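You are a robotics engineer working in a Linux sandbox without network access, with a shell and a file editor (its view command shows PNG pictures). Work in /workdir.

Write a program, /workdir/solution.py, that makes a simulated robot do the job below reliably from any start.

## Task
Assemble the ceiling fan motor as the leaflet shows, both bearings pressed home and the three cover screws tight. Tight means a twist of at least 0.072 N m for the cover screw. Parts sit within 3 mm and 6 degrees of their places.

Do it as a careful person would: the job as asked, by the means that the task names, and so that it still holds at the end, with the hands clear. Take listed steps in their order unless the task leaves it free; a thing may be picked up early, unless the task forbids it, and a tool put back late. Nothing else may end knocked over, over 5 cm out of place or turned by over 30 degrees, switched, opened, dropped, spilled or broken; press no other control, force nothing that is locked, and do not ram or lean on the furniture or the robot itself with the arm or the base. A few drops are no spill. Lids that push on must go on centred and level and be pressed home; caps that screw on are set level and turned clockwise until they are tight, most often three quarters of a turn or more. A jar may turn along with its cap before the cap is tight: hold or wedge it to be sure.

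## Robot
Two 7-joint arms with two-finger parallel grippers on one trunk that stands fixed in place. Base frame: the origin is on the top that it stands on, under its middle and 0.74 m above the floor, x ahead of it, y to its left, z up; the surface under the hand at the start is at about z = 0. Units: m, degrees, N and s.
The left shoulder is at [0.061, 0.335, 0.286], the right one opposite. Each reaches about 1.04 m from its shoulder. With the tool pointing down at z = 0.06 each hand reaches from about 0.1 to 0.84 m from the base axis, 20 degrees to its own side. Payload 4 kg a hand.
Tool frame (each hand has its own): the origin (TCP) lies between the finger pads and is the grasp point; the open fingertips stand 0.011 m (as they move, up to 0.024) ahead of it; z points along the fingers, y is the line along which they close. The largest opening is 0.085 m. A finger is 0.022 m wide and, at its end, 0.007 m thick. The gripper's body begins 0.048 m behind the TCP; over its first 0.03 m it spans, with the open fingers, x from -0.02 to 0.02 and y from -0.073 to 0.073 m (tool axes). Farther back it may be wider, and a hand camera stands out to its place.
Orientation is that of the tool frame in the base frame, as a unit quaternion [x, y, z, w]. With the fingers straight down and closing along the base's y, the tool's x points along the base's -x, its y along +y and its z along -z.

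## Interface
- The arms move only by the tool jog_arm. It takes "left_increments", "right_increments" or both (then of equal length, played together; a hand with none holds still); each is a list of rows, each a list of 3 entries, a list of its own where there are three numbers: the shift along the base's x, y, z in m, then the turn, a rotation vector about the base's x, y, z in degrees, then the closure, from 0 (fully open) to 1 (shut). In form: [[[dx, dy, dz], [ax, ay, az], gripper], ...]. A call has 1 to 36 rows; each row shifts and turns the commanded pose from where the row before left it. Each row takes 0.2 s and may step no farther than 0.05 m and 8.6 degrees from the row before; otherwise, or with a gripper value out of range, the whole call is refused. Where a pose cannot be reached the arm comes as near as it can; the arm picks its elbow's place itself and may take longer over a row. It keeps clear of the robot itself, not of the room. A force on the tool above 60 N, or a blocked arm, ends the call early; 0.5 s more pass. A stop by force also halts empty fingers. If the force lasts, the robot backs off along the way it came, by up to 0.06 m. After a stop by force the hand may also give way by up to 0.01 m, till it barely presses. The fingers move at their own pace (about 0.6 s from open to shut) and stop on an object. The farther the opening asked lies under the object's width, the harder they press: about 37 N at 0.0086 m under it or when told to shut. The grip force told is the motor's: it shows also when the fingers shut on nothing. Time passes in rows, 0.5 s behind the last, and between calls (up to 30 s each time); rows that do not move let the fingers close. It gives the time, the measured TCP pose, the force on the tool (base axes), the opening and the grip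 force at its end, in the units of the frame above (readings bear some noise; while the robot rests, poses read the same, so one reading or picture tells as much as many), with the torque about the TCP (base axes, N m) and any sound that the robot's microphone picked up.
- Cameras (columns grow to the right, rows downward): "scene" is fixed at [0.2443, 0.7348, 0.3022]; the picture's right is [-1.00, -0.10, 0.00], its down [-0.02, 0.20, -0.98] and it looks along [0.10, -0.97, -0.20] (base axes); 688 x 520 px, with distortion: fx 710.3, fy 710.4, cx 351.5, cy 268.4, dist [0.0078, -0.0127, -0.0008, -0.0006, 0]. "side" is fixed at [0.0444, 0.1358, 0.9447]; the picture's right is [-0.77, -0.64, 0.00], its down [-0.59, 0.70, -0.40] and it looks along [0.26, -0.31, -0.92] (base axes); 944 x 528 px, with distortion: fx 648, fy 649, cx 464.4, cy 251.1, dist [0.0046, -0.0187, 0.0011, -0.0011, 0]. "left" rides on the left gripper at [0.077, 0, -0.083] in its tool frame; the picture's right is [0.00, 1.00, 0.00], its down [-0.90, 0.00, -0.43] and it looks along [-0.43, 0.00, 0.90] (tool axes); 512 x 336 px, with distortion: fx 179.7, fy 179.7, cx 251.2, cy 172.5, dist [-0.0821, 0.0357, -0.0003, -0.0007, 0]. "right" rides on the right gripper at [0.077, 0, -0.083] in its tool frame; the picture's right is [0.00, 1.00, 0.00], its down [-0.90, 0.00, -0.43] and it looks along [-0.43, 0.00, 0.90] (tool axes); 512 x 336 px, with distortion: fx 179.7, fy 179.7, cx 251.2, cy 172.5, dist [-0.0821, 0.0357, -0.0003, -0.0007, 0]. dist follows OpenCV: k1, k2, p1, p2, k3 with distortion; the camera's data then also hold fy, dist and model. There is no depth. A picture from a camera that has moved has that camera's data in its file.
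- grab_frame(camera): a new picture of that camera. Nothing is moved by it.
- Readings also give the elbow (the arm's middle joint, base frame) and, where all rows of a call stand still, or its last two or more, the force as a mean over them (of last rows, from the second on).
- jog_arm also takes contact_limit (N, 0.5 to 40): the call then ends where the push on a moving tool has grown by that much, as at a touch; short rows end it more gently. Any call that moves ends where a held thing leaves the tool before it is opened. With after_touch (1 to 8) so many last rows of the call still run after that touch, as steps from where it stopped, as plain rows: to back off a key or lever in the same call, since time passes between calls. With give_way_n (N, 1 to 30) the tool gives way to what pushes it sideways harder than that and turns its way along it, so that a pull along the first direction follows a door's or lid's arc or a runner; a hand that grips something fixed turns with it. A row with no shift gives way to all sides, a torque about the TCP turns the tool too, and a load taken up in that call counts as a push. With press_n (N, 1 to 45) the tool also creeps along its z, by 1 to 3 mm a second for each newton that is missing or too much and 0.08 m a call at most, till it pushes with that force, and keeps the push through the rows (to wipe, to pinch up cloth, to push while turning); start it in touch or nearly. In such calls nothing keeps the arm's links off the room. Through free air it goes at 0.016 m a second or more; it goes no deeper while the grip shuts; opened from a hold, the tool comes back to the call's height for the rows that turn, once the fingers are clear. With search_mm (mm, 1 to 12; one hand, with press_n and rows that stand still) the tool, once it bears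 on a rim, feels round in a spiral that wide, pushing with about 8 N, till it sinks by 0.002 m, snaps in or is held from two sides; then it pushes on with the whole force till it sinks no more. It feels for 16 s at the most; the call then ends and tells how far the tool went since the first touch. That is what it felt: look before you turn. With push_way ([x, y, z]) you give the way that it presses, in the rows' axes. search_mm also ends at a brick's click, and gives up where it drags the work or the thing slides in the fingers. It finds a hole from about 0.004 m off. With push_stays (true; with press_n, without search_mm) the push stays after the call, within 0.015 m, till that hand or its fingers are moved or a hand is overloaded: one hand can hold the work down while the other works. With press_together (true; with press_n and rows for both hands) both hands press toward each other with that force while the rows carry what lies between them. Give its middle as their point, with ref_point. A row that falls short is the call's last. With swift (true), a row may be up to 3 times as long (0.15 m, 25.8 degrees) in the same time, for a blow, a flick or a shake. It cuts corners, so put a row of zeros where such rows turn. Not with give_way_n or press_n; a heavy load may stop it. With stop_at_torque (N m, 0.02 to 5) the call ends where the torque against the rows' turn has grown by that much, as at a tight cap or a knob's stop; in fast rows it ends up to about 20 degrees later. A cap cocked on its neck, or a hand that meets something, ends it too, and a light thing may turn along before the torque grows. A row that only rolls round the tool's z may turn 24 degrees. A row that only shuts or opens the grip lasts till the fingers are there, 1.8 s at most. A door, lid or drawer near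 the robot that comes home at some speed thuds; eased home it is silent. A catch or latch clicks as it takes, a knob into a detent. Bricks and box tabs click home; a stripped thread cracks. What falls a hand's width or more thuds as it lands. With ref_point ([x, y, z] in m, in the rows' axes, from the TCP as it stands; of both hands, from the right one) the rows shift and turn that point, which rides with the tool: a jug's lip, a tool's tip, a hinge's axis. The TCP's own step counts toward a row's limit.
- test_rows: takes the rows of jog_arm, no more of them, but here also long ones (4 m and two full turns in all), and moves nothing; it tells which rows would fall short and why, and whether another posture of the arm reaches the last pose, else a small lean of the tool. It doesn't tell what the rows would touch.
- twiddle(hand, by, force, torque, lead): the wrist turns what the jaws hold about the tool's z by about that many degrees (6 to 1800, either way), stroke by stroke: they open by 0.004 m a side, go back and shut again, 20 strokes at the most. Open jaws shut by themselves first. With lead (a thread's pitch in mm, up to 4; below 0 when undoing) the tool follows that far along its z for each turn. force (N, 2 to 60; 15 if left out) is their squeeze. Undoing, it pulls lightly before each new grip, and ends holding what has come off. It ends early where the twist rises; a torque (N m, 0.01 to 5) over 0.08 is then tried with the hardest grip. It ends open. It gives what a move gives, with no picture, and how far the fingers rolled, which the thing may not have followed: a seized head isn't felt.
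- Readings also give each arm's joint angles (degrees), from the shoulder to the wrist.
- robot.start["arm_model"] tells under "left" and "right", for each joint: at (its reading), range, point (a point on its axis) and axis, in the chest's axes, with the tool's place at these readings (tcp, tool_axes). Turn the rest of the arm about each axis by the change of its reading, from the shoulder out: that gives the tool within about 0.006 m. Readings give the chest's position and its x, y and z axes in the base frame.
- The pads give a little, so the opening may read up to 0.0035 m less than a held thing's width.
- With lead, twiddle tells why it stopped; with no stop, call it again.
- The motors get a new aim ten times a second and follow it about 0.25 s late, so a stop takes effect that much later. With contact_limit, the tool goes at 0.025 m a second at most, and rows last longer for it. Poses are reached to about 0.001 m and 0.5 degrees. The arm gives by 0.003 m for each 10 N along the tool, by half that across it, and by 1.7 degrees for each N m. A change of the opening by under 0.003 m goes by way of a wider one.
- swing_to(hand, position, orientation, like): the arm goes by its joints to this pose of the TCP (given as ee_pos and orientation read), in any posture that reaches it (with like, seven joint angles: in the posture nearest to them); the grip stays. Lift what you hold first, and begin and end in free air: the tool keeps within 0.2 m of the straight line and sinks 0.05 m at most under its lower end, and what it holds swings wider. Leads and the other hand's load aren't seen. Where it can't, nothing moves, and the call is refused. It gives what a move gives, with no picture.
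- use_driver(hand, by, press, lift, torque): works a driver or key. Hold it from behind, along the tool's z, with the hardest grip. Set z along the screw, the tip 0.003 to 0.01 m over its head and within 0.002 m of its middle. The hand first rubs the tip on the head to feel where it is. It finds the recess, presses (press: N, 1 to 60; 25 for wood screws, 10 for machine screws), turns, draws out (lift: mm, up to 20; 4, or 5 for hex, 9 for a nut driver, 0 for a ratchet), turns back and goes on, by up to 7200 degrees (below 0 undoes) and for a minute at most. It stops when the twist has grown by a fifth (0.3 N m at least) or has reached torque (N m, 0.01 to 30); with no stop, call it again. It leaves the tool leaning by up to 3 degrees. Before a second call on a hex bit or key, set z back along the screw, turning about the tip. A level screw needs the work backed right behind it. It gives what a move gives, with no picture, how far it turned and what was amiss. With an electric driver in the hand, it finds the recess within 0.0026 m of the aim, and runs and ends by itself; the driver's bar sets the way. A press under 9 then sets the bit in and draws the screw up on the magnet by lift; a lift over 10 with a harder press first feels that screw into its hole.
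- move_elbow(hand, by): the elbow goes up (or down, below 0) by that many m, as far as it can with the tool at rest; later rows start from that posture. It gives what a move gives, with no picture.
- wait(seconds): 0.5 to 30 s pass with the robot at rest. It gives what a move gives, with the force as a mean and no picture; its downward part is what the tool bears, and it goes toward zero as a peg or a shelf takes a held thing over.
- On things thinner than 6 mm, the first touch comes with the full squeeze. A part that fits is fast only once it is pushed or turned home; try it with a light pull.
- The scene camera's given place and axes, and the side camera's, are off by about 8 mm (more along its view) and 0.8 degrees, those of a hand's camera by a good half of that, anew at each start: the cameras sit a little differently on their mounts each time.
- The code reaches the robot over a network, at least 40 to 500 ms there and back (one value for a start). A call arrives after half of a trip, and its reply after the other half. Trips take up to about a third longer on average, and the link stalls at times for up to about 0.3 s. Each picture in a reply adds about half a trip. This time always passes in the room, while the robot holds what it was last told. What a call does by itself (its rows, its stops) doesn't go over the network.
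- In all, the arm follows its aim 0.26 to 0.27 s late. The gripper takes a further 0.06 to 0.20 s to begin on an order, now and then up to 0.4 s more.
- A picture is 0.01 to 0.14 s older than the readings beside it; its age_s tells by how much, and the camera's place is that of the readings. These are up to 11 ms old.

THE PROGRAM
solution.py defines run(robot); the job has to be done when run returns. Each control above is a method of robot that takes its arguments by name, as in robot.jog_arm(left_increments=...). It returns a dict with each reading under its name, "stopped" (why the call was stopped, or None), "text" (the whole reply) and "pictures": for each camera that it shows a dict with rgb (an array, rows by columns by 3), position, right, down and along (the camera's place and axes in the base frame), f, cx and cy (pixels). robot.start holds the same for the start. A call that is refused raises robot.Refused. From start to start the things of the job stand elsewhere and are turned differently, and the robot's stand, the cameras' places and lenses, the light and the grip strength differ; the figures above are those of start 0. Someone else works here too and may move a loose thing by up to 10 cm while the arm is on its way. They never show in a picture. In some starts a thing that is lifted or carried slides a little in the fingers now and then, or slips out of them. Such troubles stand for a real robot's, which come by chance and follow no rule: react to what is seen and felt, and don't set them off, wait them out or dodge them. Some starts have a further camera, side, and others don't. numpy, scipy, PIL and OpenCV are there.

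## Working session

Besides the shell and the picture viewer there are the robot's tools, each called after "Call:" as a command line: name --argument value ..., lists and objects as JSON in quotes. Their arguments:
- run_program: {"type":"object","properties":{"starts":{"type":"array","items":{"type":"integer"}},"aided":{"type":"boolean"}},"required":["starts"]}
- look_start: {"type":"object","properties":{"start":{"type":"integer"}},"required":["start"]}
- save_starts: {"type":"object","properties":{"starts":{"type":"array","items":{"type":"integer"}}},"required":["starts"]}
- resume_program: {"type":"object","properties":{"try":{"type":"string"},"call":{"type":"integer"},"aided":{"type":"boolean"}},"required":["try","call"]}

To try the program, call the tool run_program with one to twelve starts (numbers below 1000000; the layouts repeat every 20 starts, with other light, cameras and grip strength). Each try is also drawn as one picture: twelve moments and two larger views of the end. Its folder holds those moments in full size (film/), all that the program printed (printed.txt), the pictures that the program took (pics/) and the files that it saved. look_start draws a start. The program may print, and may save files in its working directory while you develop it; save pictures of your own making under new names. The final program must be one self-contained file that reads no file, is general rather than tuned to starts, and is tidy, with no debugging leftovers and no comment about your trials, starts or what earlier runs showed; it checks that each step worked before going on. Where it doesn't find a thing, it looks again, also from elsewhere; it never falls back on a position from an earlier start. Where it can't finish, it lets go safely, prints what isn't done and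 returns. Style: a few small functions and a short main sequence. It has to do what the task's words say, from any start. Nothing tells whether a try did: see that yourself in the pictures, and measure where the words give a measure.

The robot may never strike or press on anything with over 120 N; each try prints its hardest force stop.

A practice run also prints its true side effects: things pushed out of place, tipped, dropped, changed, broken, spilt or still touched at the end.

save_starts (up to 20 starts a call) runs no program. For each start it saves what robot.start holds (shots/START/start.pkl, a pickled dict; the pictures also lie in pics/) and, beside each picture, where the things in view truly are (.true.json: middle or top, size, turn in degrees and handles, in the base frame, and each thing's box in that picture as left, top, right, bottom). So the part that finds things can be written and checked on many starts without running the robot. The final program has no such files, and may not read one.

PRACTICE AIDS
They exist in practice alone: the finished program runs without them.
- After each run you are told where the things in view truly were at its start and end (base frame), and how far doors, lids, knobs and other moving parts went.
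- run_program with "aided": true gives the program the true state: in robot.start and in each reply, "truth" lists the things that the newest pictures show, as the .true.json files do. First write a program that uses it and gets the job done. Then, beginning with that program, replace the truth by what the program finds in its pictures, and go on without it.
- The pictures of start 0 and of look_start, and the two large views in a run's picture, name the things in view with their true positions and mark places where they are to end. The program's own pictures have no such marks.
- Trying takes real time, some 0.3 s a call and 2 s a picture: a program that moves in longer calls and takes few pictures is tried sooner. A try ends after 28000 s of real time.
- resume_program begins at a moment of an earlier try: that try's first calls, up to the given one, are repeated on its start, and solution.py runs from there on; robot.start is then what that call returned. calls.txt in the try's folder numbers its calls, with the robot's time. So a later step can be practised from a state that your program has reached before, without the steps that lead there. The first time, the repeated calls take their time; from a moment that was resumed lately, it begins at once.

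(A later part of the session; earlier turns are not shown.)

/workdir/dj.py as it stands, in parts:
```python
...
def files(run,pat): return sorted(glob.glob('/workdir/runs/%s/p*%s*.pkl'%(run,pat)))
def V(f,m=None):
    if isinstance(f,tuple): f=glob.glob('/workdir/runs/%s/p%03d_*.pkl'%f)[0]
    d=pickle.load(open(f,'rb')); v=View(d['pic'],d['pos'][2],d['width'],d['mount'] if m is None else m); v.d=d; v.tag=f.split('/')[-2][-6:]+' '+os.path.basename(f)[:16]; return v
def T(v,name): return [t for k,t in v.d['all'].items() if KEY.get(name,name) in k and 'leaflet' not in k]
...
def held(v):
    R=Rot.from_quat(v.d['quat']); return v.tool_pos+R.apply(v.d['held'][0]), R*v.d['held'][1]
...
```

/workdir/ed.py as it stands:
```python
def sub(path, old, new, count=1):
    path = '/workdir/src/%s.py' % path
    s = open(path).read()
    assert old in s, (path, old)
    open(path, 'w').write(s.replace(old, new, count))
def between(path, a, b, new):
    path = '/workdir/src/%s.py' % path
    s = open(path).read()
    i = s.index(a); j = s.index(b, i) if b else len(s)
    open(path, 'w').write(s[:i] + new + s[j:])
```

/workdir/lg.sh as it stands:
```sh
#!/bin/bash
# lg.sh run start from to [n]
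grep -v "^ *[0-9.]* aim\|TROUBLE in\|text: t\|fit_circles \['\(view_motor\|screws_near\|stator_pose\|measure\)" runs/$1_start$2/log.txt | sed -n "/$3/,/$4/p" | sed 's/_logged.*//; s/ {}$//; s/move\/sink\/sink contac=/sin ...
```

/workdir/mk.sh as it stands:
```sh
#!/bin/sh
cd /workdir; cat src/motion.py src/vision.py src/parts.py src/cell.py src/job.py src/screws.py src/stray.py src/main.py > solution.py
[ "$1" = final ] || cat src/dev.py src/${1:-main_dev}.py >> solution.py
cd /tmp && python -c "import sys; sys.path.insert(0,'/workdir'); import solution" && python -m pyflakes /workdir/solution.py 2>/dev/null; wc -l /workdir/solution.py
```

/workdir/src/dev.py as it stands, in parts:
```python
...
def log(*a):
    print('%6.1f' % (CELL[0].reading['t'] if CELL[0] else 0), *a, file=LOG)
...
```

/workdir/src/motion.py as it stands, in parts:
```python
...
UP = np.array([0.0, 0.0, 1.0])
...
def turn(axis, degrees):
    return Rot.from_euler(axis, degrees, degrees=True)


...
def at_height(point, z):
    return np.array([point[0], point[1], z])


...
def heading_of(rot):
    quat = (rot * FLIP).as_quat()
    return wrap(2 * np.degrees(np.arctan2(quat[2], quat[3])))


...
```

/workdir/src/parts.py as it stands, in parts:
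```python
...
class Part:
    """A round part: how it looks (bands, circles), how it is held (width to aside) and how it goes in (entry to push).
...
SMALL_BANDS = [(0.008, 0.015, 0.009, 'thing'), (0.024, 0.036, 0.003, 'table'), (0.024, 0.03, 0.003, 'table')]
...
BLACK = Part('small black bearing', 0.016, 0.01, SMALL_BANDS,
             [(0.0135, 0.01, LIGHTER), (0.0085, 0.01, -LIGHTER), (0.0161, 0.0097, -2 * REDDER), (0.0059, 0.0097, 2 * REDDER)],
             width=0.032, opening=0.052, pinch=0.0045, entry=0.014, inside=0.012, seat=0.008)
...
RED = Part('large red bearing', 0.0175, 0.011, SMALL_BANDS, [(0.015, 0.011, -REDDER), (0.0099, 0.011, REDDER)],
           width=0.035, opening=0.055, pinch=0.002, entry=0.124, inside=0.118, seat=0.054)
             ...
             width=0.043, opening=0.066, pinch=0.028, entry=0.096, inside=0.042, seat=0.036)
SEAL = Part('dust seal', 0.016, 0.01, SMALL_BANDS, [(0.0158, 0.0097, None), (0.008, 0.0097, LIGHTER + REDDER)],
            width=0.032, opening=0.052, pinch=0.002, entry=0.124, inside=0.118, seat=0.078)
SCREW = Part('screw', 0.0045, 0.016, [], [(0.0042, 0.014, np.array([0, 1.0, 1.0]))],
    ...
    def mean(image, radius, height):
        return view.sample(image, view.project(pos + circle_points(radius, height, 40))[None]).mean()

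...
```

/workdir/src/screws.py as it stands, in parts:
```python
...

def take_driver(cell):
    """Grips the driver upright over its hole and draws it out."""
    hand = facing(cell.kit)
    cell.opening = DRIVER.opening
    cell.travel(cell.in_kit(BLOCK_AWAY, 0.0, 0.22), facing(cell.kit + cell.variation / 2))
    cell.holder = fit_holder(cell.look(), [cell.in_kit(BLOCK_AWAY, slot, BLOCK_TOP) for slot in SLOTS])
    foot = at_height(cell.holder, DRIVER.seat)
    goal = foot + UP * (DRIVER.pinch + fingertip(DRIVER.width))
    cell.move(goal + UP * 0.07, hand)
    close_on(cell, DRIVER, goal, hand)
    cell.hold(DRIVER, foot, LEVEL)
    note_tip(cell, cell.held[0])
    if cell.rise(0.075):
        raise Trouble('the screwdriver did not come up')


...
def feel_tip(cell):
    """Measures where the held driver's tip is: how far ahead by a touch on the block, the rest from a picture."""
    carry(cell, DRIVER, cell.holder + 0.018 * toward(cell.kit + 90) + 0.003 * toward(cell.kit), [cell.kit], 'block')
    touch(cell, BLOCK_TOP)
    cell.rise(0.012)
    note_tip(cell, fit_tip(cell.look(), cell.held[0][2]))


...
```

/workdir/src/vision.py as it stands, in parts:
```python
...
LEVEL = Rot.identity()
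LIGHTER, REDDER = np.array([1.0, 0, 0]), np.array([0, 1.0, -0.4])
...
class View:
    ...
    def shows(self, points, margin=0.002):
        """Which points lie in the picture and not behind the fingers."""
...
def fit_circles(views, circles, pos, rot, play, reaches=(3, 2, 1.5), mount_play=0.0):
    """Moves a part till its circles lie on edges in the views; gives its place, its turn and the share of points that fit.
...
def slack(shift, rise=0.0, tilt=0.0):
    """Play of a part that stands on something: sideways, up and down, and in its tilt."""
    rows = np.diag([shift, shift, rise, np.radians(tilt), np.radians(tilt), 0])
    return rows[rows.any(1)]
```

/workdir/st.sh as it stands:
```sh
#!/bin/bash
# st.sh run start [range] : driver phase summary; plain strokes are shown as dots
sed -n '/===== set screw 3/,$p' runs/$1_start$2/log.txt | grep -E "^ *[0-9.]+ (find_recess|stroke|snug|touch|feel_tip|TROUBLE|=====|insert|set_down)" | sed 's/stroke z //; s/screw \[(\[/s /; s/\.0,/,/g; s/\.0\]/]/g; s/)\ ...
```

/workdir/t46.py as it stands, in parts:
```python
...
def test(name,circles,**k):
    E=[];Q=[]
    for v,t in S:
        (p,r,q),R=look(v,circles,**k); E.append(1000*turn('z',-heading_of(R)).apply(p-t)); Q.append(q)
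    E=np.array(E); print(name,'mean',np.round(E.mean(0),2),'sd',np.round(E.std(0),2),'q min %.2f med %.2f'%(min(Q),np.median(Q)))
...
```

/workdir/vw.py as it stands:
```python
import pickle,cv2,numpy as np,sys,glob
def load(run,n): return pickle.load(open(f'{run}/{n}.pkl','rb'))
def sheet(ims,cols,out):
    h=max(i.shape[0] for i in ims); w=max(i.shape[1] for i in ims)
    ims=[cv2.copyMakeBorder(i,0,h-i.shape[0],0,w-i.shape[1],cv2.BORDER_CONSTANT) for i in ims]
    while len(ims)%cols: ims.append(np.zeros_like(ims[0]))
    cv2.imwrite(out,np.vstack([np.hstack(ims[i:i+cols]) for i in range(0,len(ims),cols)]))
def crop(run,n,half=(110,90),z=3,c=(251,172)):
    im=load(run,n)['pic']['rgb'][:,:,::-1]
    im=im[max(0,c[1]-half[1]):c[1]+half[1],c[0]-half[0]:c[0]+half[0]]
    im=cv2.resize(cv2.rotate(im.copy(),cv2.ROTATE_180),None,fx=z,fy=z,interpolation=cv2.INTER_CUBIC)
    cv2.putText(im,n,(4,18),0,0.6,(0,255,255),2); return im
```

```bash
cd /workdir && cat > t51.py <<'E'
from dj import *
import re
for d in sorted(glob.glob('runs/03[23]_*')):
    n=0; out=[]
    for l in open(d+'/log.txt'):
        if 'sunk' in l: n+=1
        if 'look_in_hand' in l and ' held ' in l or 'pinch_screw' in l or 'feel_tip' in l: n=0
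        m=re.search(r'\d insert (.*)',l)
        if m: out.append('%s:%d'%(m[1].split()[-1][:4] if 'TROUBLE' not in l else 'XXXX',n))
    print(d[5:],' '.join(out))
for part,key in ((BLACK,'fit_bl'),(RED,'fit_red'),(SEAL,'fit_se')):
    P=[];F=[]
    for f in files('03[23]_start*','look_in_hand_pick'):
        if key not in f: continue
        v=V(f); t=T(v,part.name)[0]
        if t['tilt']>3: continue
        t=np.array(t['centre'])-UP*part.height/2
        R=Rot.from_quat(v.d['quat']); x,y,z=R.as_matrix().T; p,rot=held(v); lever=p-(v.tool_pos+z*0.021)
        play=[np.r_[w*s,0,0,0] for w,s in ((x,0.0015),(y,0.0004),(z,0.0007))]+[np.r_[np.cross(w,lever),w]*np.radians(s) for w,s in ((y,0.7),(x,0.5))]
        q=fit_circles([v],part.circles,p,rot,play,(4,3,2,1.5))[0]
        H=turn('z',-heading_of(R)); P.append(1000*H.apply(p-t)); F.append(1000*H.apply(q-t))
    P=np.array(P);F=np.array(F)
    print(part.name,len(P),'prior',np.round(P.mean(0),2),np.round(P.std(0),2),'fit',np.round(F.mean(0),2),np.round(F.std(0),2),'diff',np.round((F-P).std(0),2),np.round(np.sort(np.linalg.norm(F-P,axis=1))[-6:],1))
E
python t51.py
```

```text
032_start2 bear:1 ring:1 stat:1 bear:1 cove:1 scre:1 scre:3 scre:1 scre:1 scre:1 seal:1
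032_start26 bear:1 ring:1 stat:1 bear:1 cove:2 scre:1 scre:6 scre:1 scre:1 seal:10
032_start3 bear:1 ring:1 stat:1 bear:1 cove:1 scre:1 scre:1 scre:1 scre:1 seal:1
032_start31 bear:1 ring:1 stat:1 bear:1 cove:1 scre:1 scre:3 scre:2 scre:1 seal:6
032_start44 bear:1 ring:1 stat:1 bear:1 cove:2 scre:2 scre:1 scre:1 scre:1 seal:1
032_start45 bear:1 ring:1 stat:1 bear:1 cove:1 scre:1 scre:3 scre:1 scre:1 seal:1
032_start47 bear:1 ring:1 stat:1 bear:1 cove:1 scre:1 scre:1 scre:1 scre:1 seal:5
032_start50 bear:1 ring:1 stat:1 bear:1 cove:1 scre:1 scre:1 scre:3 scre:1 seal:1
032_start53 bear:1 ring:1 stat:1 bear:1 cove:1 scre:1 scre:3 scre:3 scre:1 seal:1
032_start54 bear:1 ring:1 stat:1 bear:1 cove:1 scre:1 scre:1 scre:1 scre:1 scre:1 seal:5
032_start57 bear:1 ring:1 stat:1 bear:1 cove:2 scre:1 scre:1 scre:1 scre:1 scre:1 scre:1 scre:1 seal:16
032_start59 bear:1 ring:1 stat:2 bear:1 cove:1 scre:1 scre:1 scre:1 scre:1 seal:7
033_start60 bear:2 ring:1 stat:2 bear:1 cove:1 scre:1 scre:1 scre:1 scre:1 seal:2
033_start61 bear:1 ring:2 stat:1 bear:1 cove:2 scre:1 scre:1 scre:1 scre:1 scre:1 seal:7
033_start62 bear:2 ring:1 stat:1 bear:1 cove:2 scre:1 scre:1 scre:1 scre:1 seal:1
033_start63 bear:1 ring:1 stat:1 bear:1 cove:1 scre:1 scre:1 scre:1 scre:1 seal:5
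033_start64 bear:1 ring:1 stat:2 bear:1 cove:1 scre:1 scre:1 scre:1 scre:1 seal:3
033_start65 bear:1 ring:1 stat:1 bear:1 cove:1 scre:1 scre:1 scre:1 scre:1 scre:1 seal:2
033_start66 bear:1 ring:1 stat:1 bear:1 cove:2 scre:1 scre:1 scre:1 scre:1 scre:1 XXXX:16 seal:5
033_start68 bear:1 ring:1 stat:1 bear:1 cove:1 scre:1 scre:1 scre:3 scre:1 seal:6
033_start69 bear:2 ring:1 stat:1 bear:1 cove:2 scre:2 scre:1 scre:3 scre:1 seal:6
033_start70 bear:1 ring:1 stat:1 bear:1 cove:1 cove:1 scre:1 scre:3 scre:1 scre:1 XXXX:16 seal:1
033_start71 bear:1 ring:1 stat:1 bear:1 cove:1 scre:1 scre:1 scre:2 scre:1 seal:6
033_start72 ring:1 stat:1 bear:1 cove:1 scre:1 scre:1 scre:1 scre:1 seal:2
small black bearing 26 prior [ 0.48 -0.29 -0.08] [0.73 0.62 0.43] fit [ 0.11 -0.46 -0.02] [0.51 0.49 0.53] diff [0.44 0.4  0.23] [0.9 0.9 1.1 1.3 1.3 1.4]
large red bearing 25 prior [ 0.04 -0.02  1.02] [0.85 0.67 5.86] fit [ 0.03 -0.05  1.1 ] [0.88 0.55 5.85] diff [0.37 0.31 0.28] [0.6 0.7 0.8 0.8 1.  1.1]
dust seal 26 prior [ 0.2  -0.19 -0.47] [0.47 0.65 0.34] fit [-0.5  -0.31 -0.41] [0.76 0.51 0.47] diff [0.54 0.33 0.42] [1.3 1.4 1.5 1.6 1.7 1.7]
```

```bash
cd /workdir && cat > t52.py <<'E'
from t46 import *
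NEW=[(0.0155,0.0097,None),(0.0078,0.0097,None),(0.0155,0.0003,None)]
test('new',NEW)
NEW2=[(0.0156,0.0097,None),(0.0078,0.0097,None),(0.0156,0.0003,None)]
test('new2',NEW2)
for pat in ('inspect','pick_place'):
  for name,c in (('old',SEAL.circles),('new',NEW),('new2',NEW2)):
    E=[];Q=[]
    for f in files('03[23]_start*',pat):
        if 'fit_se' not in f or 'look_in_hand' in f: continue
        v=V(f); t=T(v,'dust seal')
        if not t or t[0]['tilt']>3: continue
        t=np.array(t[0]['centre'])-UP*0.005
        if not v.shows(t[None])[0]: continue
        g=at_height(t,0)+np.array([0.0012,-0.001,0])
        p,r,q=fit_circles([v],c,g,LEVEL,slack(0.003),(4,3,2,1.5)) if pat=='inspect' else fit_circles([v],c,g,LEVEL,slack(0.0015))
        E.append(1000*turn('z',-heading_of(Rot.from_quat(v.d['quat']))).apply(p-t)); Q.append(q)
    E=np.array(E); print(pat,name,len(E),np.round(E.mean(0),2),np.round(E.std(0),2),np.round(np.sort(Q)[[0,1,2,len(Q)//2]],2))
E
python t52.py
```

```text
52
new mean [-0.05 -0.31  0.07] sd [0.77 0.51 0.62] q min 0.33 med 0.53
new2 mean [-0.2  -0.32 -0.08] sd [0.75 0.51 0.56] q min 0.34 med 0.54/workdir/t52.py:18: RuntimeWarning: Mean of empty slice.
  E=np.array(E); print(pat,name,len(E),np.round(E.mean(0),2),np.round(E.std(0),2),np.round(np.sort(Q)[[0,1,2,len(Q)//2]],2))
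numpy/_core/_methods.py:144: RuntimeWarning: invalid value encountered in scalar divide
  ret = ret.dtype.type(ret / rcount)
numpy/_core/_methods.py:222: RuntimeWarning: Degrees of freedom <= 0 for slice
  ret = _var(a, axis=axis, dtype=dtype, out=out, ddof=ddof,
numpy/_core/_methods.py:180: RuntimeWarning: invalid value encountered in divide
  arrmean = um.true_divide(arrmean, div, out=arrmean,
numpy/_core/_methods.py:214: RuntimeWarning: invalid value encountered in scalar divide
  ret = ret.dtype.type(ret / rcount)
Traceback (most recent call last):
  File "/workdir/t52.py", line 18, in <module>
    E=np.array(E); print(pat,name,len(E),np.round(E.mean(0),2),np.round(E.std(0),2),np.round(np.sort(Q)[[0,1,2,len(Q)//2]],2))
                                                                                             ~~~~~~~~~~^^^^^^^^^^^^^^^^^^^
IndexError: index 0 is out of bounds for axis 0 with size 0
```

```bash
cd /workdir && ls runs/033_start63 | grep pkl | tail -12; sed -i "s/if 'fit_se' not in f or 'look_in_hand' in f: continue/if 'fit_s' not in f or 'fit_st' in f or 'look_in_hand' in f: continue/; s/^test(/#test(/" t52.py; sed -i "s/for f in files('03\[23\]_start\*',pat):/for f in [g for d in glob.glob('runs\/03[23]_*') for g in files(d[5:],pat) if 'look_in_hand' not in g][:0]+[[g for g in files(d[5:],pat) if 'look_in_hand' not in g][-1] for d in glob.glob('runs\/03[23]_*')]:/; /if 'fit_s' not in f/d" t52.py; python t52.py
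```

```text
p063_find_recess_tighten_logged_work.pkl
p064_find_recess_tighten_logged_work.pkl
p065_find_recess_tighten_logged_work.pkl
p066_feel_tip_put_driver_back_return_driver_l.pkl
p067_return_driver_logged_work.pkl
p068_return_driver_logged_work.pkl
p069_view_motor_fit_seal_logged.pkl
p070_view_motor_fit_seal_logged.pkl
p071_inspect_find_place.pkl
p072_pick_place_fit_seal_logged.pkl
p073_look_in_hand_pick_place_fit_seal.pkl
p074_look_in_hand_place_fit_seal_logged.pkl
52
inspect old 24 [ 0.12 -0.1   0.  ] [0.8  0.53 0.  ] [0.71 0.76 0.83 0.94]
inspect new 24 [ 0.07 -0.16  0.  ] [0.78 0.51 0.  ] [0.44 0.57 0.58 0.69]
inspect new2 24 [ 0.06 -0.14  0.  ] [0.78 0.52 0.  ] [0.45 0.59 0.59 0.7 ]
pick_place old 24 [ 0.3 -0.3  0. ] [0.53 0.6  0.  ] [0.79 0.79 0.79 0.91]
pick_place new 24 [ 0.34 -0.36  0.  ] [0.5  0.58 0.  ] [0.57 0.57 0.58 0.66]
pick_place new2 24 [ 0.3  -0.35  0.  ] [0.51 0.59 0.  ] [0.56 0.58 0.61 0.7 ]
```

```bash
cd /workdir && python - <<'E'
from ed import *
sub('parts',"""SEAL = Part('dust seal', 0.016, 0.01, SMALL_BANDS, [(0.0158, 0.0097, None), (0.008, 0.0097, LIGHTER + REDDER)],
            width=0.032, opening=0.052, pinch=0.002, entry=0.124, inside=0.118, seat=0.078)""",
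"""SEAL = Part('dust seal', 0.016, 0.01, SMALL_BANDS, [(0.0155, 0.0097, None), (0.0078, 0.0097, None), (0.0156, 0.0003, None)],
            width=0.032, opening=0.052, pinch=0.002, entry=0.124, inside=0.118, seat=0.078, push=7)""")
E
./st.sh 033 65 1,40; echo; ./st.sh 033 66 1,40
```

```text
 763.2 ===== set screw 3 True None call 472 real 879
 813.3 touch -1.4
 816.3 feel_tip held [ 0. 0.4 130.2] w 0.0260 true mid [array([-0.3, -0.2, 53.6]
 825.2 find_recess [ 0.2868 -0.0818 0.0496] holes 181.3 [(array([ 0.8, -0.8]), 0
 846.9 [50.1 49.1 48.9 48.7] off [-0.3 0.2] tip [ 0. 0.4 130.2] mid [-0.4 -0.3 52.9] s 1, 0, 42], -84, 0
48.1] 47.6] 47. 46.3] 45.7] 45.3] 44.7] 
1048.6 [44.5 44.3 44.3] off [-0.5 -0.6] rose 1 tip [ -0.9 0.1 130.2] mid [ 0.5 -0.5 53.5] s 1, 1, 38], 165, 0
1054.3 snug True T [0, 0.07, 0.17] mid [-0.5 -0.6 53.5] s 0, 1, 38], 155, 0
1057.5 ===== tighten screw 1 True None call 619 real 1398
1064.7 find_recess [ 0.3974 -0.1441 0.0496] holes 179.8 [(array([-0.6, -0.1]), 0
1075.6 [52.1 51.9] off [0.8 0. ] tip [ -0.9 0.1 130.2] mid [ 0.4 -0.6 53.1] s -0, -0, 43], 39, 0
1083.2 touch 0.3
1094.3 [51.5 51.3] off [0.3 0.1] tip [ -0.9 0.1 130.5] mid [ 0.7 0. 52.8] s -0, 0, 42], -42, 0
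1116.0 [51.5 51.1 51.1 50.9] off [-0.4 -0.3] tip [ -0.9 0.1 130.5] mid [-0.5 0.8 53.4] s -1, 0, 42], 71, 0
44.7] 
1163.0 [44.2 43. ] off [-1.9 -0.2] tip [ -1.3 2.7 130.5] mid [-1.6 -0.7 53.6] s 2, -2, 42], -56, 0
1170.2 touch -0.3
1172.1 TROUBLE in tighten screw 2 : the bit has slipped off the screw
1183.1 touch 0.1
1186.1 feel_tip held [ -4.5 -2.1 130.3] w 0.0260 true mid [array([-1.9, -0.6, 53.1]
1201.5 insert screwdriver
1255.2 touch -1.1
1258.1 feel_tip held [ 1. 0.4 129.6] w 0.0260 true mid [array([ 0.2, -0. , 52.7]
1264.7 find_recess [ 0.3979 -0.1437 0.0496] holes 180.0 [(array([-0.1, 0.3]), 0
1283.2 [49.4 47.8 47.6 47.3] off [ 0.2 -0.3] tip [ 1. 0.4 129.6] mid [ 0.3 0.8 51.9] s -0, 0, 41], 73, 0
1291.0 touch 0.2
1317.2 [47.1 46.9 46.7 46.6] off [0. 0.] tip [ 0.8 0.6 129.8] mid [ 0.1 0.1 52.4] s 0, -0, 40], 163, 0
45.9] 45.3] 44.7] 44. 
1431.5 [44.1 44. ] off [0.3 0.2] rose 1 tip [ 0.8 0.3 129.8] mid [ 1.4 -0.2 52.8] s -0, 0, 38], 106, 0
1435.8 snug True T [-0.13, 0.07, 0.14] mid [ 1.4 -0.4 52.9] s -1, 0, 38], 99, 0
1439.0 ===== tighten screw 2 True None call 810 real 2046
1445.2 find_recess [ 0.3984 -0.0173 0.0496] holes 179.2 [(array([ 0.4, -1.3]), 0
1467.3 [50. 48.7 48.5 48.1] off [0. 0.1] tip [ 0.8 0.3 129.8] mid [-0.2 0.2 51.9] s 1, 1, 42], -4, 0
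47.6] 47. 46.3] 45.8] 45.2] 44.9] 44.2] 
1673.2 [44.2 44.2 44.1] off [0. 0.1] rose 1 tip [ 1. -0.1 129.8] mid [ 0.9 -0.5 52.9] s 0, 0, 38], -136, 0
1677.5 snug True T [0.02, 0.01, 0.14] mid [ 0.7 -1.1 52.8] s -1, -0, 38], -144, 0
1680.7 ===== tighten screw 3 True None call 926 real 2591
1689.5 touch 0.0
1692.5 feel_tip held [ 2.5 -0.6 129.8] w 0.0259 true mid [array([ 1.2, -1.1, 52.7]
1710.9 insert screwdriver

 640.1 ===== set screw 3 True None call 466 real 832
 683.3 touch -1.4
 685.9 feel_tip held [ 0. -0.1 129.2] w 0.0259 true mid [array([-0.6, 0.1, 52.5]
 694.0 find_recess [ 0.4716 -0.347 0.0496] holes 223.6 [(array([0.6, 1. ]), 0
 713.4 [49.9 48.8 48.6 48.4] off [ 0. -0.4] tip [ 0. -0.1 129.2] mid [ 0.3 -0.2 51.6] s -1, -0, 42], -44, 0
48.1] 47.5] 46.9] 46.1] 46. 
 834.8 touch 0.2
 859.1 [46.6 45.5 45.4 45.1] off [-0. -0.2] tip [ -1.2 -0.1 129.4] mid [-0.5 0.6 52.5] s -0, 0, 39], -53, 0
 876.5 [47.6 46.6] off [0. 0.3] tip [ -1.6 -0.2 129.4] mid [-1.7 -0.5 54. ] s -1, -0, 39], -59, 0
 882.4 touch 4.5
 884.0 TROUBLE in tighten screw 1 : the bit has slipped off the screw
 896.6 touch -0.2
 899.2 feel_tip held [ -1. -1.1 133.7] w 0.0253 true mid [array([-1.4, -0.1, 56.9]
 915.6 insert screwdriver
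 963.8 touch -1.4
 966.4 feel_tip held [ 0.5 -0.6 129.9] w 0.0252 true mid [array([-3.2, 0.6, 52.6]
 974.1 find_recess [ 0.4731 -0.3476 0.0496] holes 224.4 [(array([2.1, 0.4]), 0
 993.3 [49.9 49.7 48.7 48.6] off [-1.1 -0.3] tip [ 0.5 -0.6 129.9] mid [-1.5 0.1 56.5] s -0, 0, 39], 120, 0
1010.9 [51.6 50.7] off [ 0.4 -0.2] tip [ 0.4 -0.2 129.9] mid [-3.1 -0.3 58.6] s -0, 0, 38], 33, 0
1016.8 touch 6.0
1032.4 [45.6 44.4 44.1 44.2] off [-0.3 -0.1] rose 1 tip [ 0.4 -0.2 135.9] mid [-3. 0.5 59.1] s -0, 0, 38], -161, 0
1035.7 snug True T [0.01, 0.13, 0.16] mid [-2.7 1. 59.1] s -0, 0, 38], -168, 0
1038.4 ===== tighten screw 1 True None call 697 real 1513
1045.0 find_recess [ 0.5944 -0.3174 0.0496] holes 223.2 [(array([-0.6, -0.4]), 0
1064.2 [52.2 51.1 50.9 50.8] off [0.8 1.2] tip [ 0.4 -0.2 135.9] mid [-1.4 -0.1 60.7] s -1, -1, 42], -54, 0
1070.4 touch 2.4
1091.9 [48.5 48.2 48.1 47.7] off [ 0.3 -0.3] tip [ 0.8 -0. 138.3] mid [-1.7 -0.2 61. ] s -1, -0, 42], 37, 0
47.2] 46.4] 45.8] 
1177.5 [49.4] off [0.1 0.1] tip [ 0.4 0. 138.3] mid [-2.5 -0.1 64.7] s -1, -1, 40], -54, 0
1183.9 touch 3.1
1202.6 [46.3 46.1 45.9 45.5] off [-0.1 0.1] tip [ 0.4 0. 141.4] mid [-2.2 0.3 63.9] s -1, 0, 39], 37, 0
45.1] 45.8] 
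1255.8 touch 1.6
1272.0 [44. 44.] off [-0.2 -0.3] rose 1 tip [ 0.6 0. 143. ] mid [-2.6 -0.1 66. ] s -1, 0, 38], 152, 0
1276.4 snug True T [-0.03, 0.14, 0.14] mid [-3.1 0.3 66.1] s -1, 0, 38], 140, 0
1279.1 ===== tighten screw 2 True None call 829 real 2021
1285.5 find_recess [ 0.5069 -0.224 0.0496] holes 224.3 [(array([-0.1, -0. ]), 0
1305.0 [51.7 50.7 50.5 50.2] off [0.1 0.1] tip [ 0.6 0. 143. ] mid [-2.2 0.1 67.2] s 0, -1, 42], 47, 0
1311.1 touch 1.7
1335.5 [48.6 48.4 48.2 48.1] off [ 0.3 -0.2] tip [ 0.4 -0.1 144.7] mid [-2. 0.7 67.8] s -1, -1, 42], 139, 0
```

```bash
cd /workdir && ./st.sh 033 61 1,40; cat t39.py
```

```text
 696.8 ===== set screw 3 True None call 477 real 904
 742.3 touch -1.3
 745.0 feel_tip held [ -1. -0.1 129.5] w 0.0260 true mid [array([-1.4, -0.5, 52.5]
 753.2 find_recess [ 0.2869 -0.0794 0.0496] holes 180.4 [(array([0.9, 0.6]), 0
 773.2 [51.4 49.7 49.4 48.4] off [-0.5 -0.4] tip [ -1. -0.1 129.5] mid [-1.2 -0.7 51.9] s -1, 1, 42], 5, 0
48.2] 47.6] 47. 46.4] 45.8] 45.3] 44.5] 44.1] 
 967.4 snug True T [0.03, 0, 0.21] mid [-0.9 -0.2 52.8] s 1, -0, 38], 149, 0
 970.2 ===== tighten screw 1 True None call 621 real 1414
 977.1 find_recess [ 0.3988 -0.145 0.0496] holes 180.7 [(array([-0.2, -1. ]), 0
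 996.3 [52.1 50.6 46. 45.6] off [1. 0.1] tip [ -0.6 0.2 129.5] mid [ 0.6 -0. 52.1] s -2, 1, 42], -56, 0
1003.2 touch 0.2
1018.3 [50.9] off [-0.8 0.1] tip [ -0.9 1.2 129.7] mid [ 0.7 0.5 52.6] s 0, 1, 42], -56, 0
1025.4 touch -0.2
1042.8 [45. 44.4 43.1] off [-0.4 0.6] tip [ -0.9 1.2 129.5] mid [-3.7 -0.6 52.6] s 3, 3, 42], -31, 0
1049.5 touch 0.1
1051.2 TROUBLE in tighten screw 2 : the bit has slipped off the screw
1061.0 touch -0.1
1063.7 feel_tip held [ -6.5 -1.6 129.5] w 0.0258 true mid [array([-3. , 0. , 51.9]
1080.8 insert screwdriver
1128.1 touch -1.3
1130.8 feel_tip held [ 1. 0.4 129.9] w 0.0258 true mid [array([ 0.2, -0.4, 52.3]
1136.8 find_recess [ 0.4023 -0.1405 0.0496] holes 184.7 [(array([-0.7, 0.5]), 0
1154.1 [49.8 48.4 48.3 48. ] off [ 0.3 -0.4] tip [ 1. 0.4 129.9] mid [-0.8 0.2 52.9] s 0, -0, 42], 72, 0
47.6] 46.9] 46.2] 45.9] 45.3] 44.8] 44.2] 
1326.1 snug True T [0.04, -0.07, 0.23] mid [-0.5 -0.2 53.1] s 0, 0, 38], 100, 0
1329.2 ===== tighten screw 2 True None call 818 real 2076
1336.7 find_recess [ 0.3939 -0.0138 0.0496] holes 182.7 [(array([-0.1, 0.2]), 0
1357.1 [50.2 48.9 48.8 48.6] off [ 0.1 -0.4] tip [ 0.4 -0.1 129.9] mid [-0.4 -0.2 52.5] s 0, 1, 42], -5, 0
47.9] 47.3] 46.7] 46. 45.4] 44.8] 44.5] 
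1541.3 [44.2 44.4] off [0.3 0.1] rose 1 tip [ -0.3 0.1 129.9] mid [-0.5 0.7 53.3] s 1, 0, 38], -134, 0
1547.4 snug True T [0.01, 0.03, 0.16] mid [-0.5 0.7 53. ] s 0, 1, 38], -147, 0
1550.2 ===== tighten screw 3 True None call 930 real 2613
1559.9 touch 0.1
1562.7 feel_tip held [ 0.5 -0.6 130. ] w 0.0258 true mid [array([-0.5, -0.5, 53.3]
1579.3 insert screwdriver
1592.4 ===== put the screwdriver back True None call 957 real 2654
1640.8 TROUBLE in fit the dust seal : the fingers missed the dust seal
1828.0 insert dust seal
1844.5 ===== fit the dust seal True None call 1147 real 3010
from dj import *
import re
for s in (44,45,47,50,53,54,57,59,2,26,31,3):
    L=open('runs/032_start%d/log.txt'%s).read()
    recs=re.findall(r"spot_near \['find_recess'\] \S+ \[(.*?)\]\n.*?find_recess \[(.*?)\]",L)
    for f,(o,p) in zip(files('032_start%d'%s,'find_recess'),recs):
        v=V(f); g=np.array(p.split(),float)-np.r_[np.array(o.split(),float),0]/1000
        sc=min(T(v,'screw'),key=lambda t: distance(t['centre'],v.tool_pos)); p=at_height(sc['centre'],0.0496)
        c=v.d['centre']; rad=toward(bearing_of(p-c)); tan=np.cross(UP,rad)
        a=spot_near(v,'warmth',g,0.0025,0.006)
        b=max((spot_near(v,'warmth',g+k*tan,0.0025,0.003) for k in (-0.006,-0.003,0,0.003,0.006)),key=lambda x:x[0])
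        print(v.tag,'true-guess r %.1f t %.1f'%(1000*(p-g)@rad,1000*(p-g)@tan),' disc %.3f %.1f  band %.3f %.1f'%(a[0],1000*distance(a[1],p),b[0],1000*distance(b[1],p)))
```

```bash
cd /workdir && cat > t53.py <<'E'
import re,glob,sys
import numpy as np
for d in sorted(glob.glob('runs/%s_*'%sys.argv[1])):
    L=open(d+'/log.txt').read().split('\n'); out=[]; first=False; fresh=False
    for l in L:
        if ' feel_tip held' in l: fresh=True
        if re.search(r'\d find_recess \[',l): first=True; n=0; m=re.search(r'array\(\[(.*?)\]',l); e=np.hypot(*eval(m[1])) if m else 0
        m=re.search(r'stroke z \[(.*?)\]',l)
        if m and first:
            z=np.array(m[1].split(),float); n+=1
            if len(z)==4 and 47<z[-1]<49.4 or n>3:
                out.append('%s%d(%.1f)'%('F' if fresh else '-',n,e)); first=fresh=False
    print(d[5:],' '.join(out))
E
python t53.py "03[23]"
```

```text
032_start2 F1(0.8) -1(2.7) -1(0.2) F1(0.4)
032_start26 F1(1.2) -1(1.8) -1(1.7)
032_start3 F1(1.4) -2(0.8) -1(1.1)
032_start31 F1(2.0) -1(1.2) -1(1.5)
032_start44 F1(0.9) -1(1.6) -1(1.1)
032_start45 F1(1.3) -1(1.4) -1(1.7)
032_start47 F1(0.9) -1(2.4) -2(0.5)
032_start50 F1(2.0) -1(0.1) -1(0.8)
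032_start53 F1(1.3) -1(1.6) -1(1.3)
032_start54 F1(1.1) -1(2.0) -1(0.5)
032_start57 F1(1.0) -1(1.6) -1(9.6) F1(7.9) F4(10.0) F1(0.4)
032_start59 F1(0.5) -1(1.6) -1(0.4)
033_start60 F1(0.7) -1(0.9) -1(0.4)
033_start61 F1(1.1) F1(0.9) -1(0.2)
033_start62 F1(1.2) -1(0.6) -1(0.1)
033_start63 F1(1.7) -1(1.5) -1(2.1)
033_start64 F1(1.2) -1(0.2) -1(1.7)
033_start65 F1(1.1) -4(0.6) F1(0.3) -1(1.4)
033_start66 F1(1.2) F1(2.1) -2(0.7) -2(0.1)
033_start68 F1(0.6) -3(3.4) -1(0.9)
033_start69 F1(0.9) -1(2.5) -1(0.4)
033_start70 F1(1.1) -1(0.3) -1(0.9)
033_start71 F1(1.5) -2(1.6) -1(1.6)
033_start72 F1(0.7) -1(1.0) -1(0.3)
```

```bash
cd /workdir && cat drops.py; for r in 027 031 032 033; do python drops.py $r; done 2>&1 | cut -c1-200 | head -60
```

```text
import glob,re,sys
for d in sorted(sum([glob.glob('runs/%s_*'%r) for r in sys.argv[1:]],[])):
    out=[]; last=None; n=0
    try: L=open(d+'/log.txt').read().split('\n')
    except: continue
    for i,l in enumerate(L):
        m=re.match(r' *([0-9.]+) (.*)',l)
        if not m: continue
        t=float(m[1]); s=m[2]
        k=re.match(r'close_on (.*) miss',s)
        if k: last=(t,k[1]); n+=1
        if 'left the tool' in s and s.startswith('#') or 'look_in_hand TROUBLE' in s:
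            out.append('%s +%.1fs %s'%(last and last[1][:9],last and t-last[0] or 0,s.split(' ')[1][:22]))
    print(d[5:],n,out)
027_start0 2 []
027_start1 2 []
027_start12 4 []
027_start14 2 []
027_start2 2 []
027_start26 4 ['screw +217.3s rest/fingers/grab']
027_start3 2 ['TROUBLE t +289.7s move/grab/lay_out']
027_start31 2 []
027_start35 4 []
027_start5 7 []
027_start7 2 []
027_start8 2 []
031_start0 4 []
031_start12 7 []
031_start18 7 []
031_start2 2 []
031_start26 7 []
031_start3 7 []
031_start31 7 []
031_start35 9 []
031_start7 7 []
031_start8 6 []
032_start2 11 []
032_start26 10 []
032_start3 12 ['small bla +3.4s travel/carry/place', 'rotor rin +3.3s travel/carry/place']
032_start31 10 []
032_start44 12 ['small bla +3.5s travel/carry/place', 'upper cov +3.5s travel/carry/place']
032_start45 11 []
032_start47 11 ['rotor rin +3.3s TROUBLE']
032_start50 10 []
032_start53 11 ['stator +3.4s travel/carry/place']
032_start54 14 ['rotor rin +3.3s travel/carry/place', 'rotor rin +3.3s TROUBLE', 'large red +3.3s TROUBLE']
032_start57 13 []
032_start59 12 ['rotor rin +0.0s move/rise/pick', 'upper cov +0.0s move/rise/pick']
033_start60 10 []
033_start61 12 []
033_start62 10 []
033_start63 10 []
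033_start64 11 ['upper cov +0.0s move/rise/pick']
033_start65 11 []
033_start66 12 []
033_start68 10 []
033_start69 10 []
033_start70 14 []
033_start71 10 []
033_start72 11 ['small bla +3.5s travel/carry/place', 'small bla +19.4s move/rise/press', 'small bla +32.1s move/rise/press', 'rotor rin +9.2s TROUBLE']
```

```bash
cd /workdir && ./lg.sh 033 72 "===== find the parts" "===== fit the rotor" 50 220; grep -h "TROUBLE in" runs/03[23]_*/log.txt | sed 's/^ *[0-9.]* TROUBLE in//; s/stopped in row [0-9]*//' | cut -c1-110 | sort | uniq -c | sort -rn
```

```text
 109.2 ===== find the parts True None call 59 real 146
 112.0 #63 p016_inspect_find_place
 112.0 find small black bearing [0.1868 0.0491 0.    ] err [-0.2  0.1  0. ] tilt 0.0/0
 115.1 #67 p017_pick_place_fit_black_bearing
 115.1 fit_circles ['pick'] shift [0.2 0.2 0. ] tilt 0.0 q 0.48
 125.1 close_on small black bearing miss [-0.3 -0.3  0. ] w 0.0317 grip 40.6
 128.6 #78 p018_look_in_hand_pick_place_fit_black_bearin
 128.6 fit_circles ['look_in_hand'] shift [-0.1 -0.6  0. ] tilt 0.1 q 0.40
 128.6 look_in_hand small black bearing held [-0.3  0.5 28.2] [ 0.002 -0.003 -1.   ] w 0.0317 err [ 0.4 -0.   0. ] tilt 0.1/0
 128.6 pick small black bearing hand roll 3 tilt 0
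 128.6 #80 travel/carry/place  [0.3586, -0.0811, 0.1077] F [0.7, -0.1, -0.1] T [0.02, 0.01, 0.0] w 0.0002 row 15: the held thing left the tool
 141.4 #88 sink 3 [0.3603, -0.0801, 0.0481] F [0.1, -0.3, 0.5] T [0.01, 0.02, 0.01] w 0.0156 row 2: touch
 142.6 #89 rest/press/press_home press_=25 [0.3604, -0.0784, 0.0403] F [-2.5, -0.7, 18.8] T [0.04, 0.06, 0.0] w 0.0183 
 144.5 #90 move/rise/press  [0.361, -0.0785, 0.0476] F [0.7, 1.0, 7.9] T [0.03, 0.06, 0.01] w 0.016 row 3: the held thing left the tool
 145.6 press excess -0.0019
 153.8 #99 sink 3 [0.3594, -0.0804, 0.0486] F [-0.7, -0.3, 1.0] T [0.0, -0.02, -0.03] w 0.0156 row 4: touch
 155.3 #100 rest/press/press_home press_=40 [0.3618, -0.0807, 0.0414] F [-1.7, -7.0, 37.8] T [-0.32, 0.02, -0.08] w 0.0176 
 157.2 #101 move/rise/press  [0.3603, -0.0806, 0.0422] F [-1.6, 0.6, 2.0] T [0.05, 0.02, 0.04] w 0.0156 row 3: the held thing left the tool
 158.3 press excess -0.0008
 158.3 ===== press the black bearing home True None call 101 real 194
 163.1 #105 p019_view_motor_fit_ring
 169.8 #109 p020_view_motor_fit_ring
 169.8 view_motor [ 0.3595 -0.0805  0.    ] err [-0.5 -0.5  0. ] tilt 0.0/0 yaws [-90.0, -178.0]
 175.2 #113 p021_inspect_find_place
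 175.2 find rotor ring [ 0.2356 -0.2966  0.    ] err [-0.4 -0.6  0. ] tilt 0.0/0
 178.8 #117 p022_pick_place_fit_ring
 178.8 fit_circles ['pick'] shift [-0.  -0.5  0. ] tilt 0.0 q 0.58
 190.9 close_on rotor ring miss [0.1 0.8 0.2] w 0.0144 grip 41.2
 194.3 #130 p023_look_in_hand_pick_place_fit_ring
 194.3 fit_circles ['look_in_hand'] shift [2.  2.4 0.5] tilt 0.5 q 0.47
 194.3 look_in_hand rotor ring held [ 3.1 57.2 27.2] [-0.261 -0.013 -0.965] w 0.0144 err [-0.5 -0.5 -0.1] tilt 0.5/0
 194.3 pick rotor ring hand roll 0 tilt 15
 200.1 #134 p024_look_in_hand_place_fit_ring
 200.1 fit_circles ['look_in_hand'] shift [ 1.9  1.8 -1.6] tilt 1.7 q 0.10
 200.1 look_in_hand TROUBLE the rotor ring has slid in the fingers w 0.0144
 205.7 #138 sink 4 [0.2097, -0.2443, 0.0375] F [-0.3, -0.9, -5.0] T [0.26, 0.08, 0.0] w 0.0141 row 27: touch
 211.7    sunk: foot [ 0.234  -0.2961  0.0097] F [-0.3, -0.9, -5.0] T [0.26, 0.08, 0.0]
 211.7 set_down rotor ring
 224.8 #147 p025_view_motor_fit_ring
 231.3 #151 p026_view_motor_fit_ring
 231.3 view_motor [ 0.3598 -0.0805  0.    ] err [-0.2 -0.5  0. ] tilt 0.0/0 yaws [-90.0, -178.0]
 236.8 #155 p027_inspect_find_place
 236.8 find rotor ring [ 0.2334 -0.2968  0.    ] err [-0.6 -0.8  0. ] tilt 0.0/0
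 240.3 #159 p028_pick_place_fit_ring
 240.3 fit_circles ['pick'] shift [-0.1  0.1  0. ] tilt 0.0 q 0.54
 254.2 close_on rotor ring miss [0.4 0.  0.9] w 0.0140 grip 40.7
 258.4 #174 p029_look_in_hand_pick_place_fit_ring
 258.4 fit_circles ['look_in_hand'] shift [1.6 0.8 0.2] tilt 0.4 q 0.57
 258.4 look_in_hand rotor ring held [  1.8 -56.9  27.7] [-0.131  0.003 -0.991] w 0.0140 err [-0.7 -0.3  0.4] tilt 0.4/0
 258.4 pick rotor ring hand roll 57 tilt 7
      3  tighten screw 3 : the bit has slipped off the screw
      3  fit the rotor ring : the rotor ring has slid in the fingers
      2  tighten screw 3 : the screwdriver has slid in the fingers
      2  tighten screw 2 : the bit has slipped off the screw
      2  press the black bearing home : the small black bearing has moved
      2  press the black bearing home :  (right hand): the held thing left the tool; the commanded pose is now the mea
      2  fit the upper cover : the upper cover did not come up
      2  fit the rotor ring : the fingers met something beside the rotor ring
      2  fit the rotor ring :  (right hand): the held thing left the tool; the commanded pose is now the measured one
      2  fit the dust seal : the dust seal does not go in
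      1  tighten screw 1 : the bit has slipped off the screw
      1  put the screwdriver back : the screwdriver does not stand in its hole
      1  press the red bearing home : the large red bearing has slid in the fingers
      1  press the red bearing home : the fingers missed the large red bearing
      1  fit the upper cover : the upper cover has moved
      1  fit the upper cover : the holes of the two covers do not line up
      1  fit the upper cover :  (right hand): the held thing left the tool; the commanded pose is now the measured one
      1  fit the stator :  (right hand): the held thing left the tool; the commanded pose is now the measured one
      1  fit the rotor ring : the rotor ring did not come up
      1  fit the rotor ring : the fingers missed the rotor ring
      1  fit the dust seal : the fingers missed the dust seal
```

```bash
cd /workdir && cat > t54.py <<'E'
import re,glob,pickle
import numpy as np
for d in sorted(glob.glob('runs/0*_*')):
    try: L=open(d+'/log.txt').read().split('\n')
    except: continue
    c=None; f=None
    for l in L:
        m=re.search(r'view_motor \[(.*?)\]',l)
        if m and c is None: c=np.array(m[1].split(),float)
    for l in L:
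        m=re.search(r' find (.*?) \[(.*?)\]',l)
        if m: f=(m[1],np.array(m[2].split(),float))
        m=re.search(r'#\d+ (\S*carry\S*) +\[(.*?)\].* (row \d+): the held thing left',l)
        if m and f and c is not None:
            p=np.array(eval(m[2])); print(d[5:],f[0],m[3],'from start %.3f to motor %.3f z %.3f'%(np.hypot(*(p-f[1])[:2]),np.hypot(*(p-c)[:2]),p[2]))
E
python t54.py
```

```text
015_start26 small black bearing row 8 from start 0.120 to motor 0.241 z 0.121
015_start30 upper cover row 9 from start 0.097 to motor 0.124 z 0.210
015_start34 rotor ring row 2 from start 0.058 to motor 0.284 z 0.098
017_start2 upper cover row 12 from start 0.257 to motor 0.099 z 0.180
017_start23 upper cover row 9 from start 0.128 to motor 0.090 z 0.210
017_start26 small black bearing row 9 from start 0.170 to motor 0.191 z 0.101
017_start26 upper cover row 11 from start 0.164 to motor 0.033 z 0.211
017_start30 large red bearing row 8 from start 0.060 to motor 0.100 z 0.145
017_start30 upper cover row 8 from start 0.065 to motor 0.157 z 0.210
017_start31 rotor ring row 5 from start 0.055 to motor 0.289 z 0.178
017_start34 rotor ring row 5 from start 0.135 to motor 0.207 z 0.096
017_start8 rotor ring row 5 from start 0.138 to motor 0.173 z 0.099
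022_start30 small black bearing row 10 from start 0.101 to motor 0.248 z 0.094
022_start36 rotor ring row 9 from start 0.078 to motor 0.176 z 0.120
023_start1 rotor ring row 10 from start 0.116 to motor 0.151 z 0.113
023_start1 large red bearing row 10 from start 0.064 to motor 0.093 z 0.147
023_start26 rotor ring row 7 from start 0.012 to motor 0.284 z 0.092
023_start26 large red bearing row 17 from start 0.201 to motor 0.055 z 0.166
026_start2 upper cover row 7 from start 0.069 to motor 0.180 z 0.112
032_start3 small black bearing row 11 from start 0.108 to motor 0.116 z 0.099
032_start3 rotor ring row 8 from start 0.039 to motor 0.289 z 0.093
032_start44 small black bearing row 11 from start 0.136 to motor 0.024 z 0.108
032_start44 upper cover row 17 from start 0.118 to motor 0.107 z 0.211
032_start53 stator row 8 from start 0.043 to motor 0.165 z 0.180
032_start54 rotor ring row 11 from start 0.181 to motor 0.163 z 0.096
033_start72 small black bearing row 15 from start 0.216 to motor 0.001 z 0.108
```

```bash
cd /workdir && for a in "032 44" "023 26" "017 26" "017 23" "017 2" "023 1"; do set -- $a; echo "== $a"; grep -E "left the tool|TROUBLE in| find [a-z]* [a-z]* |thud|=====.*False" runs/$1_start$2/log.txt | grep -A4 "carry.*left the tool" | sed 's/ F \[.*w / w /' | cut -c1-150 | head -12; done
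```

```text
== 032 44
 151.0 #98 travel/carry/place  [0.3383, -0.069, 0.1083] w 11: the held thing left the tool {}
 154.5 TROUBLE in press the black bearing home : stopped in row 11 (right hand): the held thing left the tool; the commanded pose is now the measured 
 168.3 find small black bearing [0.2227 0.0422 0.    ] err [0.7 1.2 0. ] tilt 0.0/0
 241.0 find rotor ring [ 0.2634 -0.2931  0.    ] err [0.4 0.9 0. ] tilt 0.0/0
 429.9 find large red bearing [ 0.2291 -0.1439  0.    ] err [ 0.1  1.1 -0.5] tilt 0.0/0
--
 532.5 #374 travel/carry/place  [0.3761, 0.0265, 0.2114] w 17: the held thing left the tool {'heard': 'thud'}
 537.1 TROUBLE in fit the upper cover : stopped in row 17 (right hand): the held thing left the tool; the commanded pose is now the measured one
 561.1 find upper cover [0.381  0.0977 0.    ] err [ 0.  -1.3 -5. ] tilt 0.0/3
1633.4 find dust seal [ 0.1023 -0.2448  0.    ] err [0.3 1.2 0. ] tilt 0.0/0
== 023 26
 219.3 #134 travel/carry/place  [0.513, -0.5808, 0.0916] w 7: the held thing left the tool {}
 222.6 TROUBLE in fit the rotor ring : stopped in row 7 (right hand): the held thing left the tool; the commanded pose is now the measured one
 246.2 find rotor ring [ 0.5136 -0.6027  0.    ] err [-0.4  0.3  0. ] tilt 0.0/0
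 447.2 find large red bearing [ 0.2765 -0.2401  0.    ] err [ 0.5  0.9 -0.5] tilt 0.0/0
 473.6 #298 travel/carry/place  [0.4748, -0.2714, 0.166] w 17: the held thing left the tool {'heard': 'thud'}
 478.7 TROUBLE in press the red bearing home : stopped in row 17 (right hand): the held thing left the tool; the commanded pose is now the measured on
 511.6 find large red bearing [ 0.4104 -0.2486  0.    ] err [ 0.4  0.4 -0.5] tilt 0.0/0
 605.0 find upper cover [ 0.4034 -0.1425  0.    ] err [-0.6  0.5  0. ] tilt 0.0/0
1695.7 TROUBLE in tighten screw 3 : the screwdriver has slid in the fingers
== 017 26
 138.6 #75 travel/carry/place  [0.3785, -0.1719, 0.101] w 9: the held thing left the tool {}
 142.3 TROUBLE in press the black bearing home : stopped in row 9 (right hand): the held thing left the tool; the commanded pose is now the measured o
 150.8 find small black bearing [ 0.2595 -0.1376  0.    ] err [0.5 1.4 0. ] tilt 0.0/0
 223.4 find rotor ring [ 0.5175 -0.5913  0.    ] err [-0.5  0.7  0. ] tilt 0.0/0
 416.3 find large red bearing [ 0.2764 -0.2404  0.    ] err [ 0.4  0.6 -0.5] tilt 0.0/0
--
 556.0 #336 travel/carry/place  [0.5098, -0.2669, 0.2106] w 11: the held thing left the tool {'heard': 'thud'}
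 560.2 TROUBLE in fit the upper cover : stopped in row 11 (right hand): the held thing left the tool; the commanded pose is now the measured one
 581.5 find upper cover [ 0.4267 -0.1441  0.    ] err [-0.3 -0.1 -5. ] tilt 0.0/3
 815.7 TROUBLE in fit the upper cover : the upper cover does not go in
 855.4 find upper cover [ 0.4251 -0.139   0.    ] err [-0.9  1.  -3. ] tilt 0.0/2
== 017 23
 426.7 #326 travel/carry/place  [0.4852, -0.215, 0.2098] w 9: the held thing left the tool {'heard': 'thud'}
 429.4 TROUBLE in fit the upper cover : stopped in row 9 (right hand): the held thing left the tool; the commanded pose is now the measured one
 450.1 find upper cover [ 0.4081 -0.1163  0.    ] err [-0.9 -0.3  0. ] tilt 0.0/0
 798.8 TROUBLE in tighten screw 1 : the screwdriver has turned in the fingers
 939.8 TROUBLE in tighten screw 1 : the screwdriver has turned in the fingers
== 017 2
 564.0 #438 travel/carry/set_screw  [0.457, -0.3971, 0.1802] w 12: the held thing left the tool {'heard': 'thud'}
 566.9 TROUBLE in set screw 2 : stopped in row 12 (right hand): the held thing left the tool; the commanded pose is now the measured one
 614.8 TROUBLE in set screw 3 : no screw is to be seen in the block
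 620.0 TROUBLE in set screw 3 : no screw is to be seen in the block
 625.7 TROUBLE in set screw 3 : no screw is to be seen in the block
== 023 1
 226.3 #145 travel/carry/set_down  [0.2385, -0.1701, 0.113] w 10: the held thing left the tool {}
 250.3 find rotor ring [ 0.2449 -0.1966  0.    ] err [-0.1  0.4  0. ] tilt 0.0/0
 453.0 find large red bearing [ 0.2039 -0.0912  0.    ] err [-0.1 -0.2 -0.5] tilt 0.0/0
 475.8 #322 travel/carry/place  [0.2663, -0.0775, 0.1473] w 10: the held thing left the tool {}
 479.4 TROUBLE in press the red bearing home : stopped in row 10 (right hand): the held thing left the tool; the commanded pose is now the measured on
 500.0 find large red bearing [ 0.2037 -0.0919  0.    ] err [-0.3  0.1 -0.5] tilt 0.0/0
 592.1 find upper cover [0.4184 0.1403 0.    ] err [-0.6 -0.7  0. ] tilt 0.0/0
1732.1 find dust seal [ 0.4649 -0.2253  0.    ] err [-0.1 -0.3  0. ] tilt 0.0/0
```

```bash
cd /workdir && python - <<'E'
from ed import *
sub('screws',"""        take_driver(cell)
        feel_tip(cell)
    recess""","""        take_driver(cell)
    feel_tip(cell)
    recess""")
E
./mk.sh && cp -r src old/src035; grep -n "touch\b" runs/033_start63/log.txt | head -3; ./lg.sh 033 69 "===== tighten screw 3" "===== put the" 30 200 | grep -v sunk | tail -12
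```

```text
1541 /workdir/solution.py
38: 131.9 #89 move/sink/sink contac=3.5 [0.5214, -0.2971, 0.0373] F [-0.4, -0.1, 0.7] T [0.02, -0.03, 0.01] w 0.0315 row 9: touch {}
42: 145.6 #101 move/sink/sink contac=3 [0.5234, -0.2967, 0.0431] F [-0.1, -0.7, -0.1] T [-0.01, -0.01, 0.01] w 0.0156 row 8: touch {'heard': 'snap'}
66: 202.5 #146 move/sink/sink contac=3.5 [0.5225, -0.354, 0.0602] F [0.4, 0.1, -5.0] T [-0.29, -0.04, -0.03] w 0.0139 row 8: touch {}
1304.7 ===== tighten screw 3 True None call 873 real 2219
1307.5 #876 sink 3 [0.6474, -0.2135, 0.1714] F [1.4, 0.3, -0.6] T [0.01, -0.03, 0.01] w 0.0259 row 22: touch
1312.4 touch 0.0
1314.8 #879 p066_feel_tip_put_driver_back_return_driver_l
1314.8 feel_tip held [ -1.   -0.6 130.1] w 0.0259 true mid [array([-0.5,  0.9, 53. ])]
1321.6 #887 sink 3.5 [0.6607, -0.228, 0.1355] F [0.8, -1.2, 0.4] T [-0.06, -0.03, -0.02] w 0.0259 row 30: touch
1330.3 insert screwdriver
1339.0 #896 p067_return_driver
1343.5 #900 p068_return_driver
1356.0 #909 p069_return_driver
1360.7 #913 p070_return_driver
1360.7 ===== put the screwdriver back True None call 913 real 2288
```

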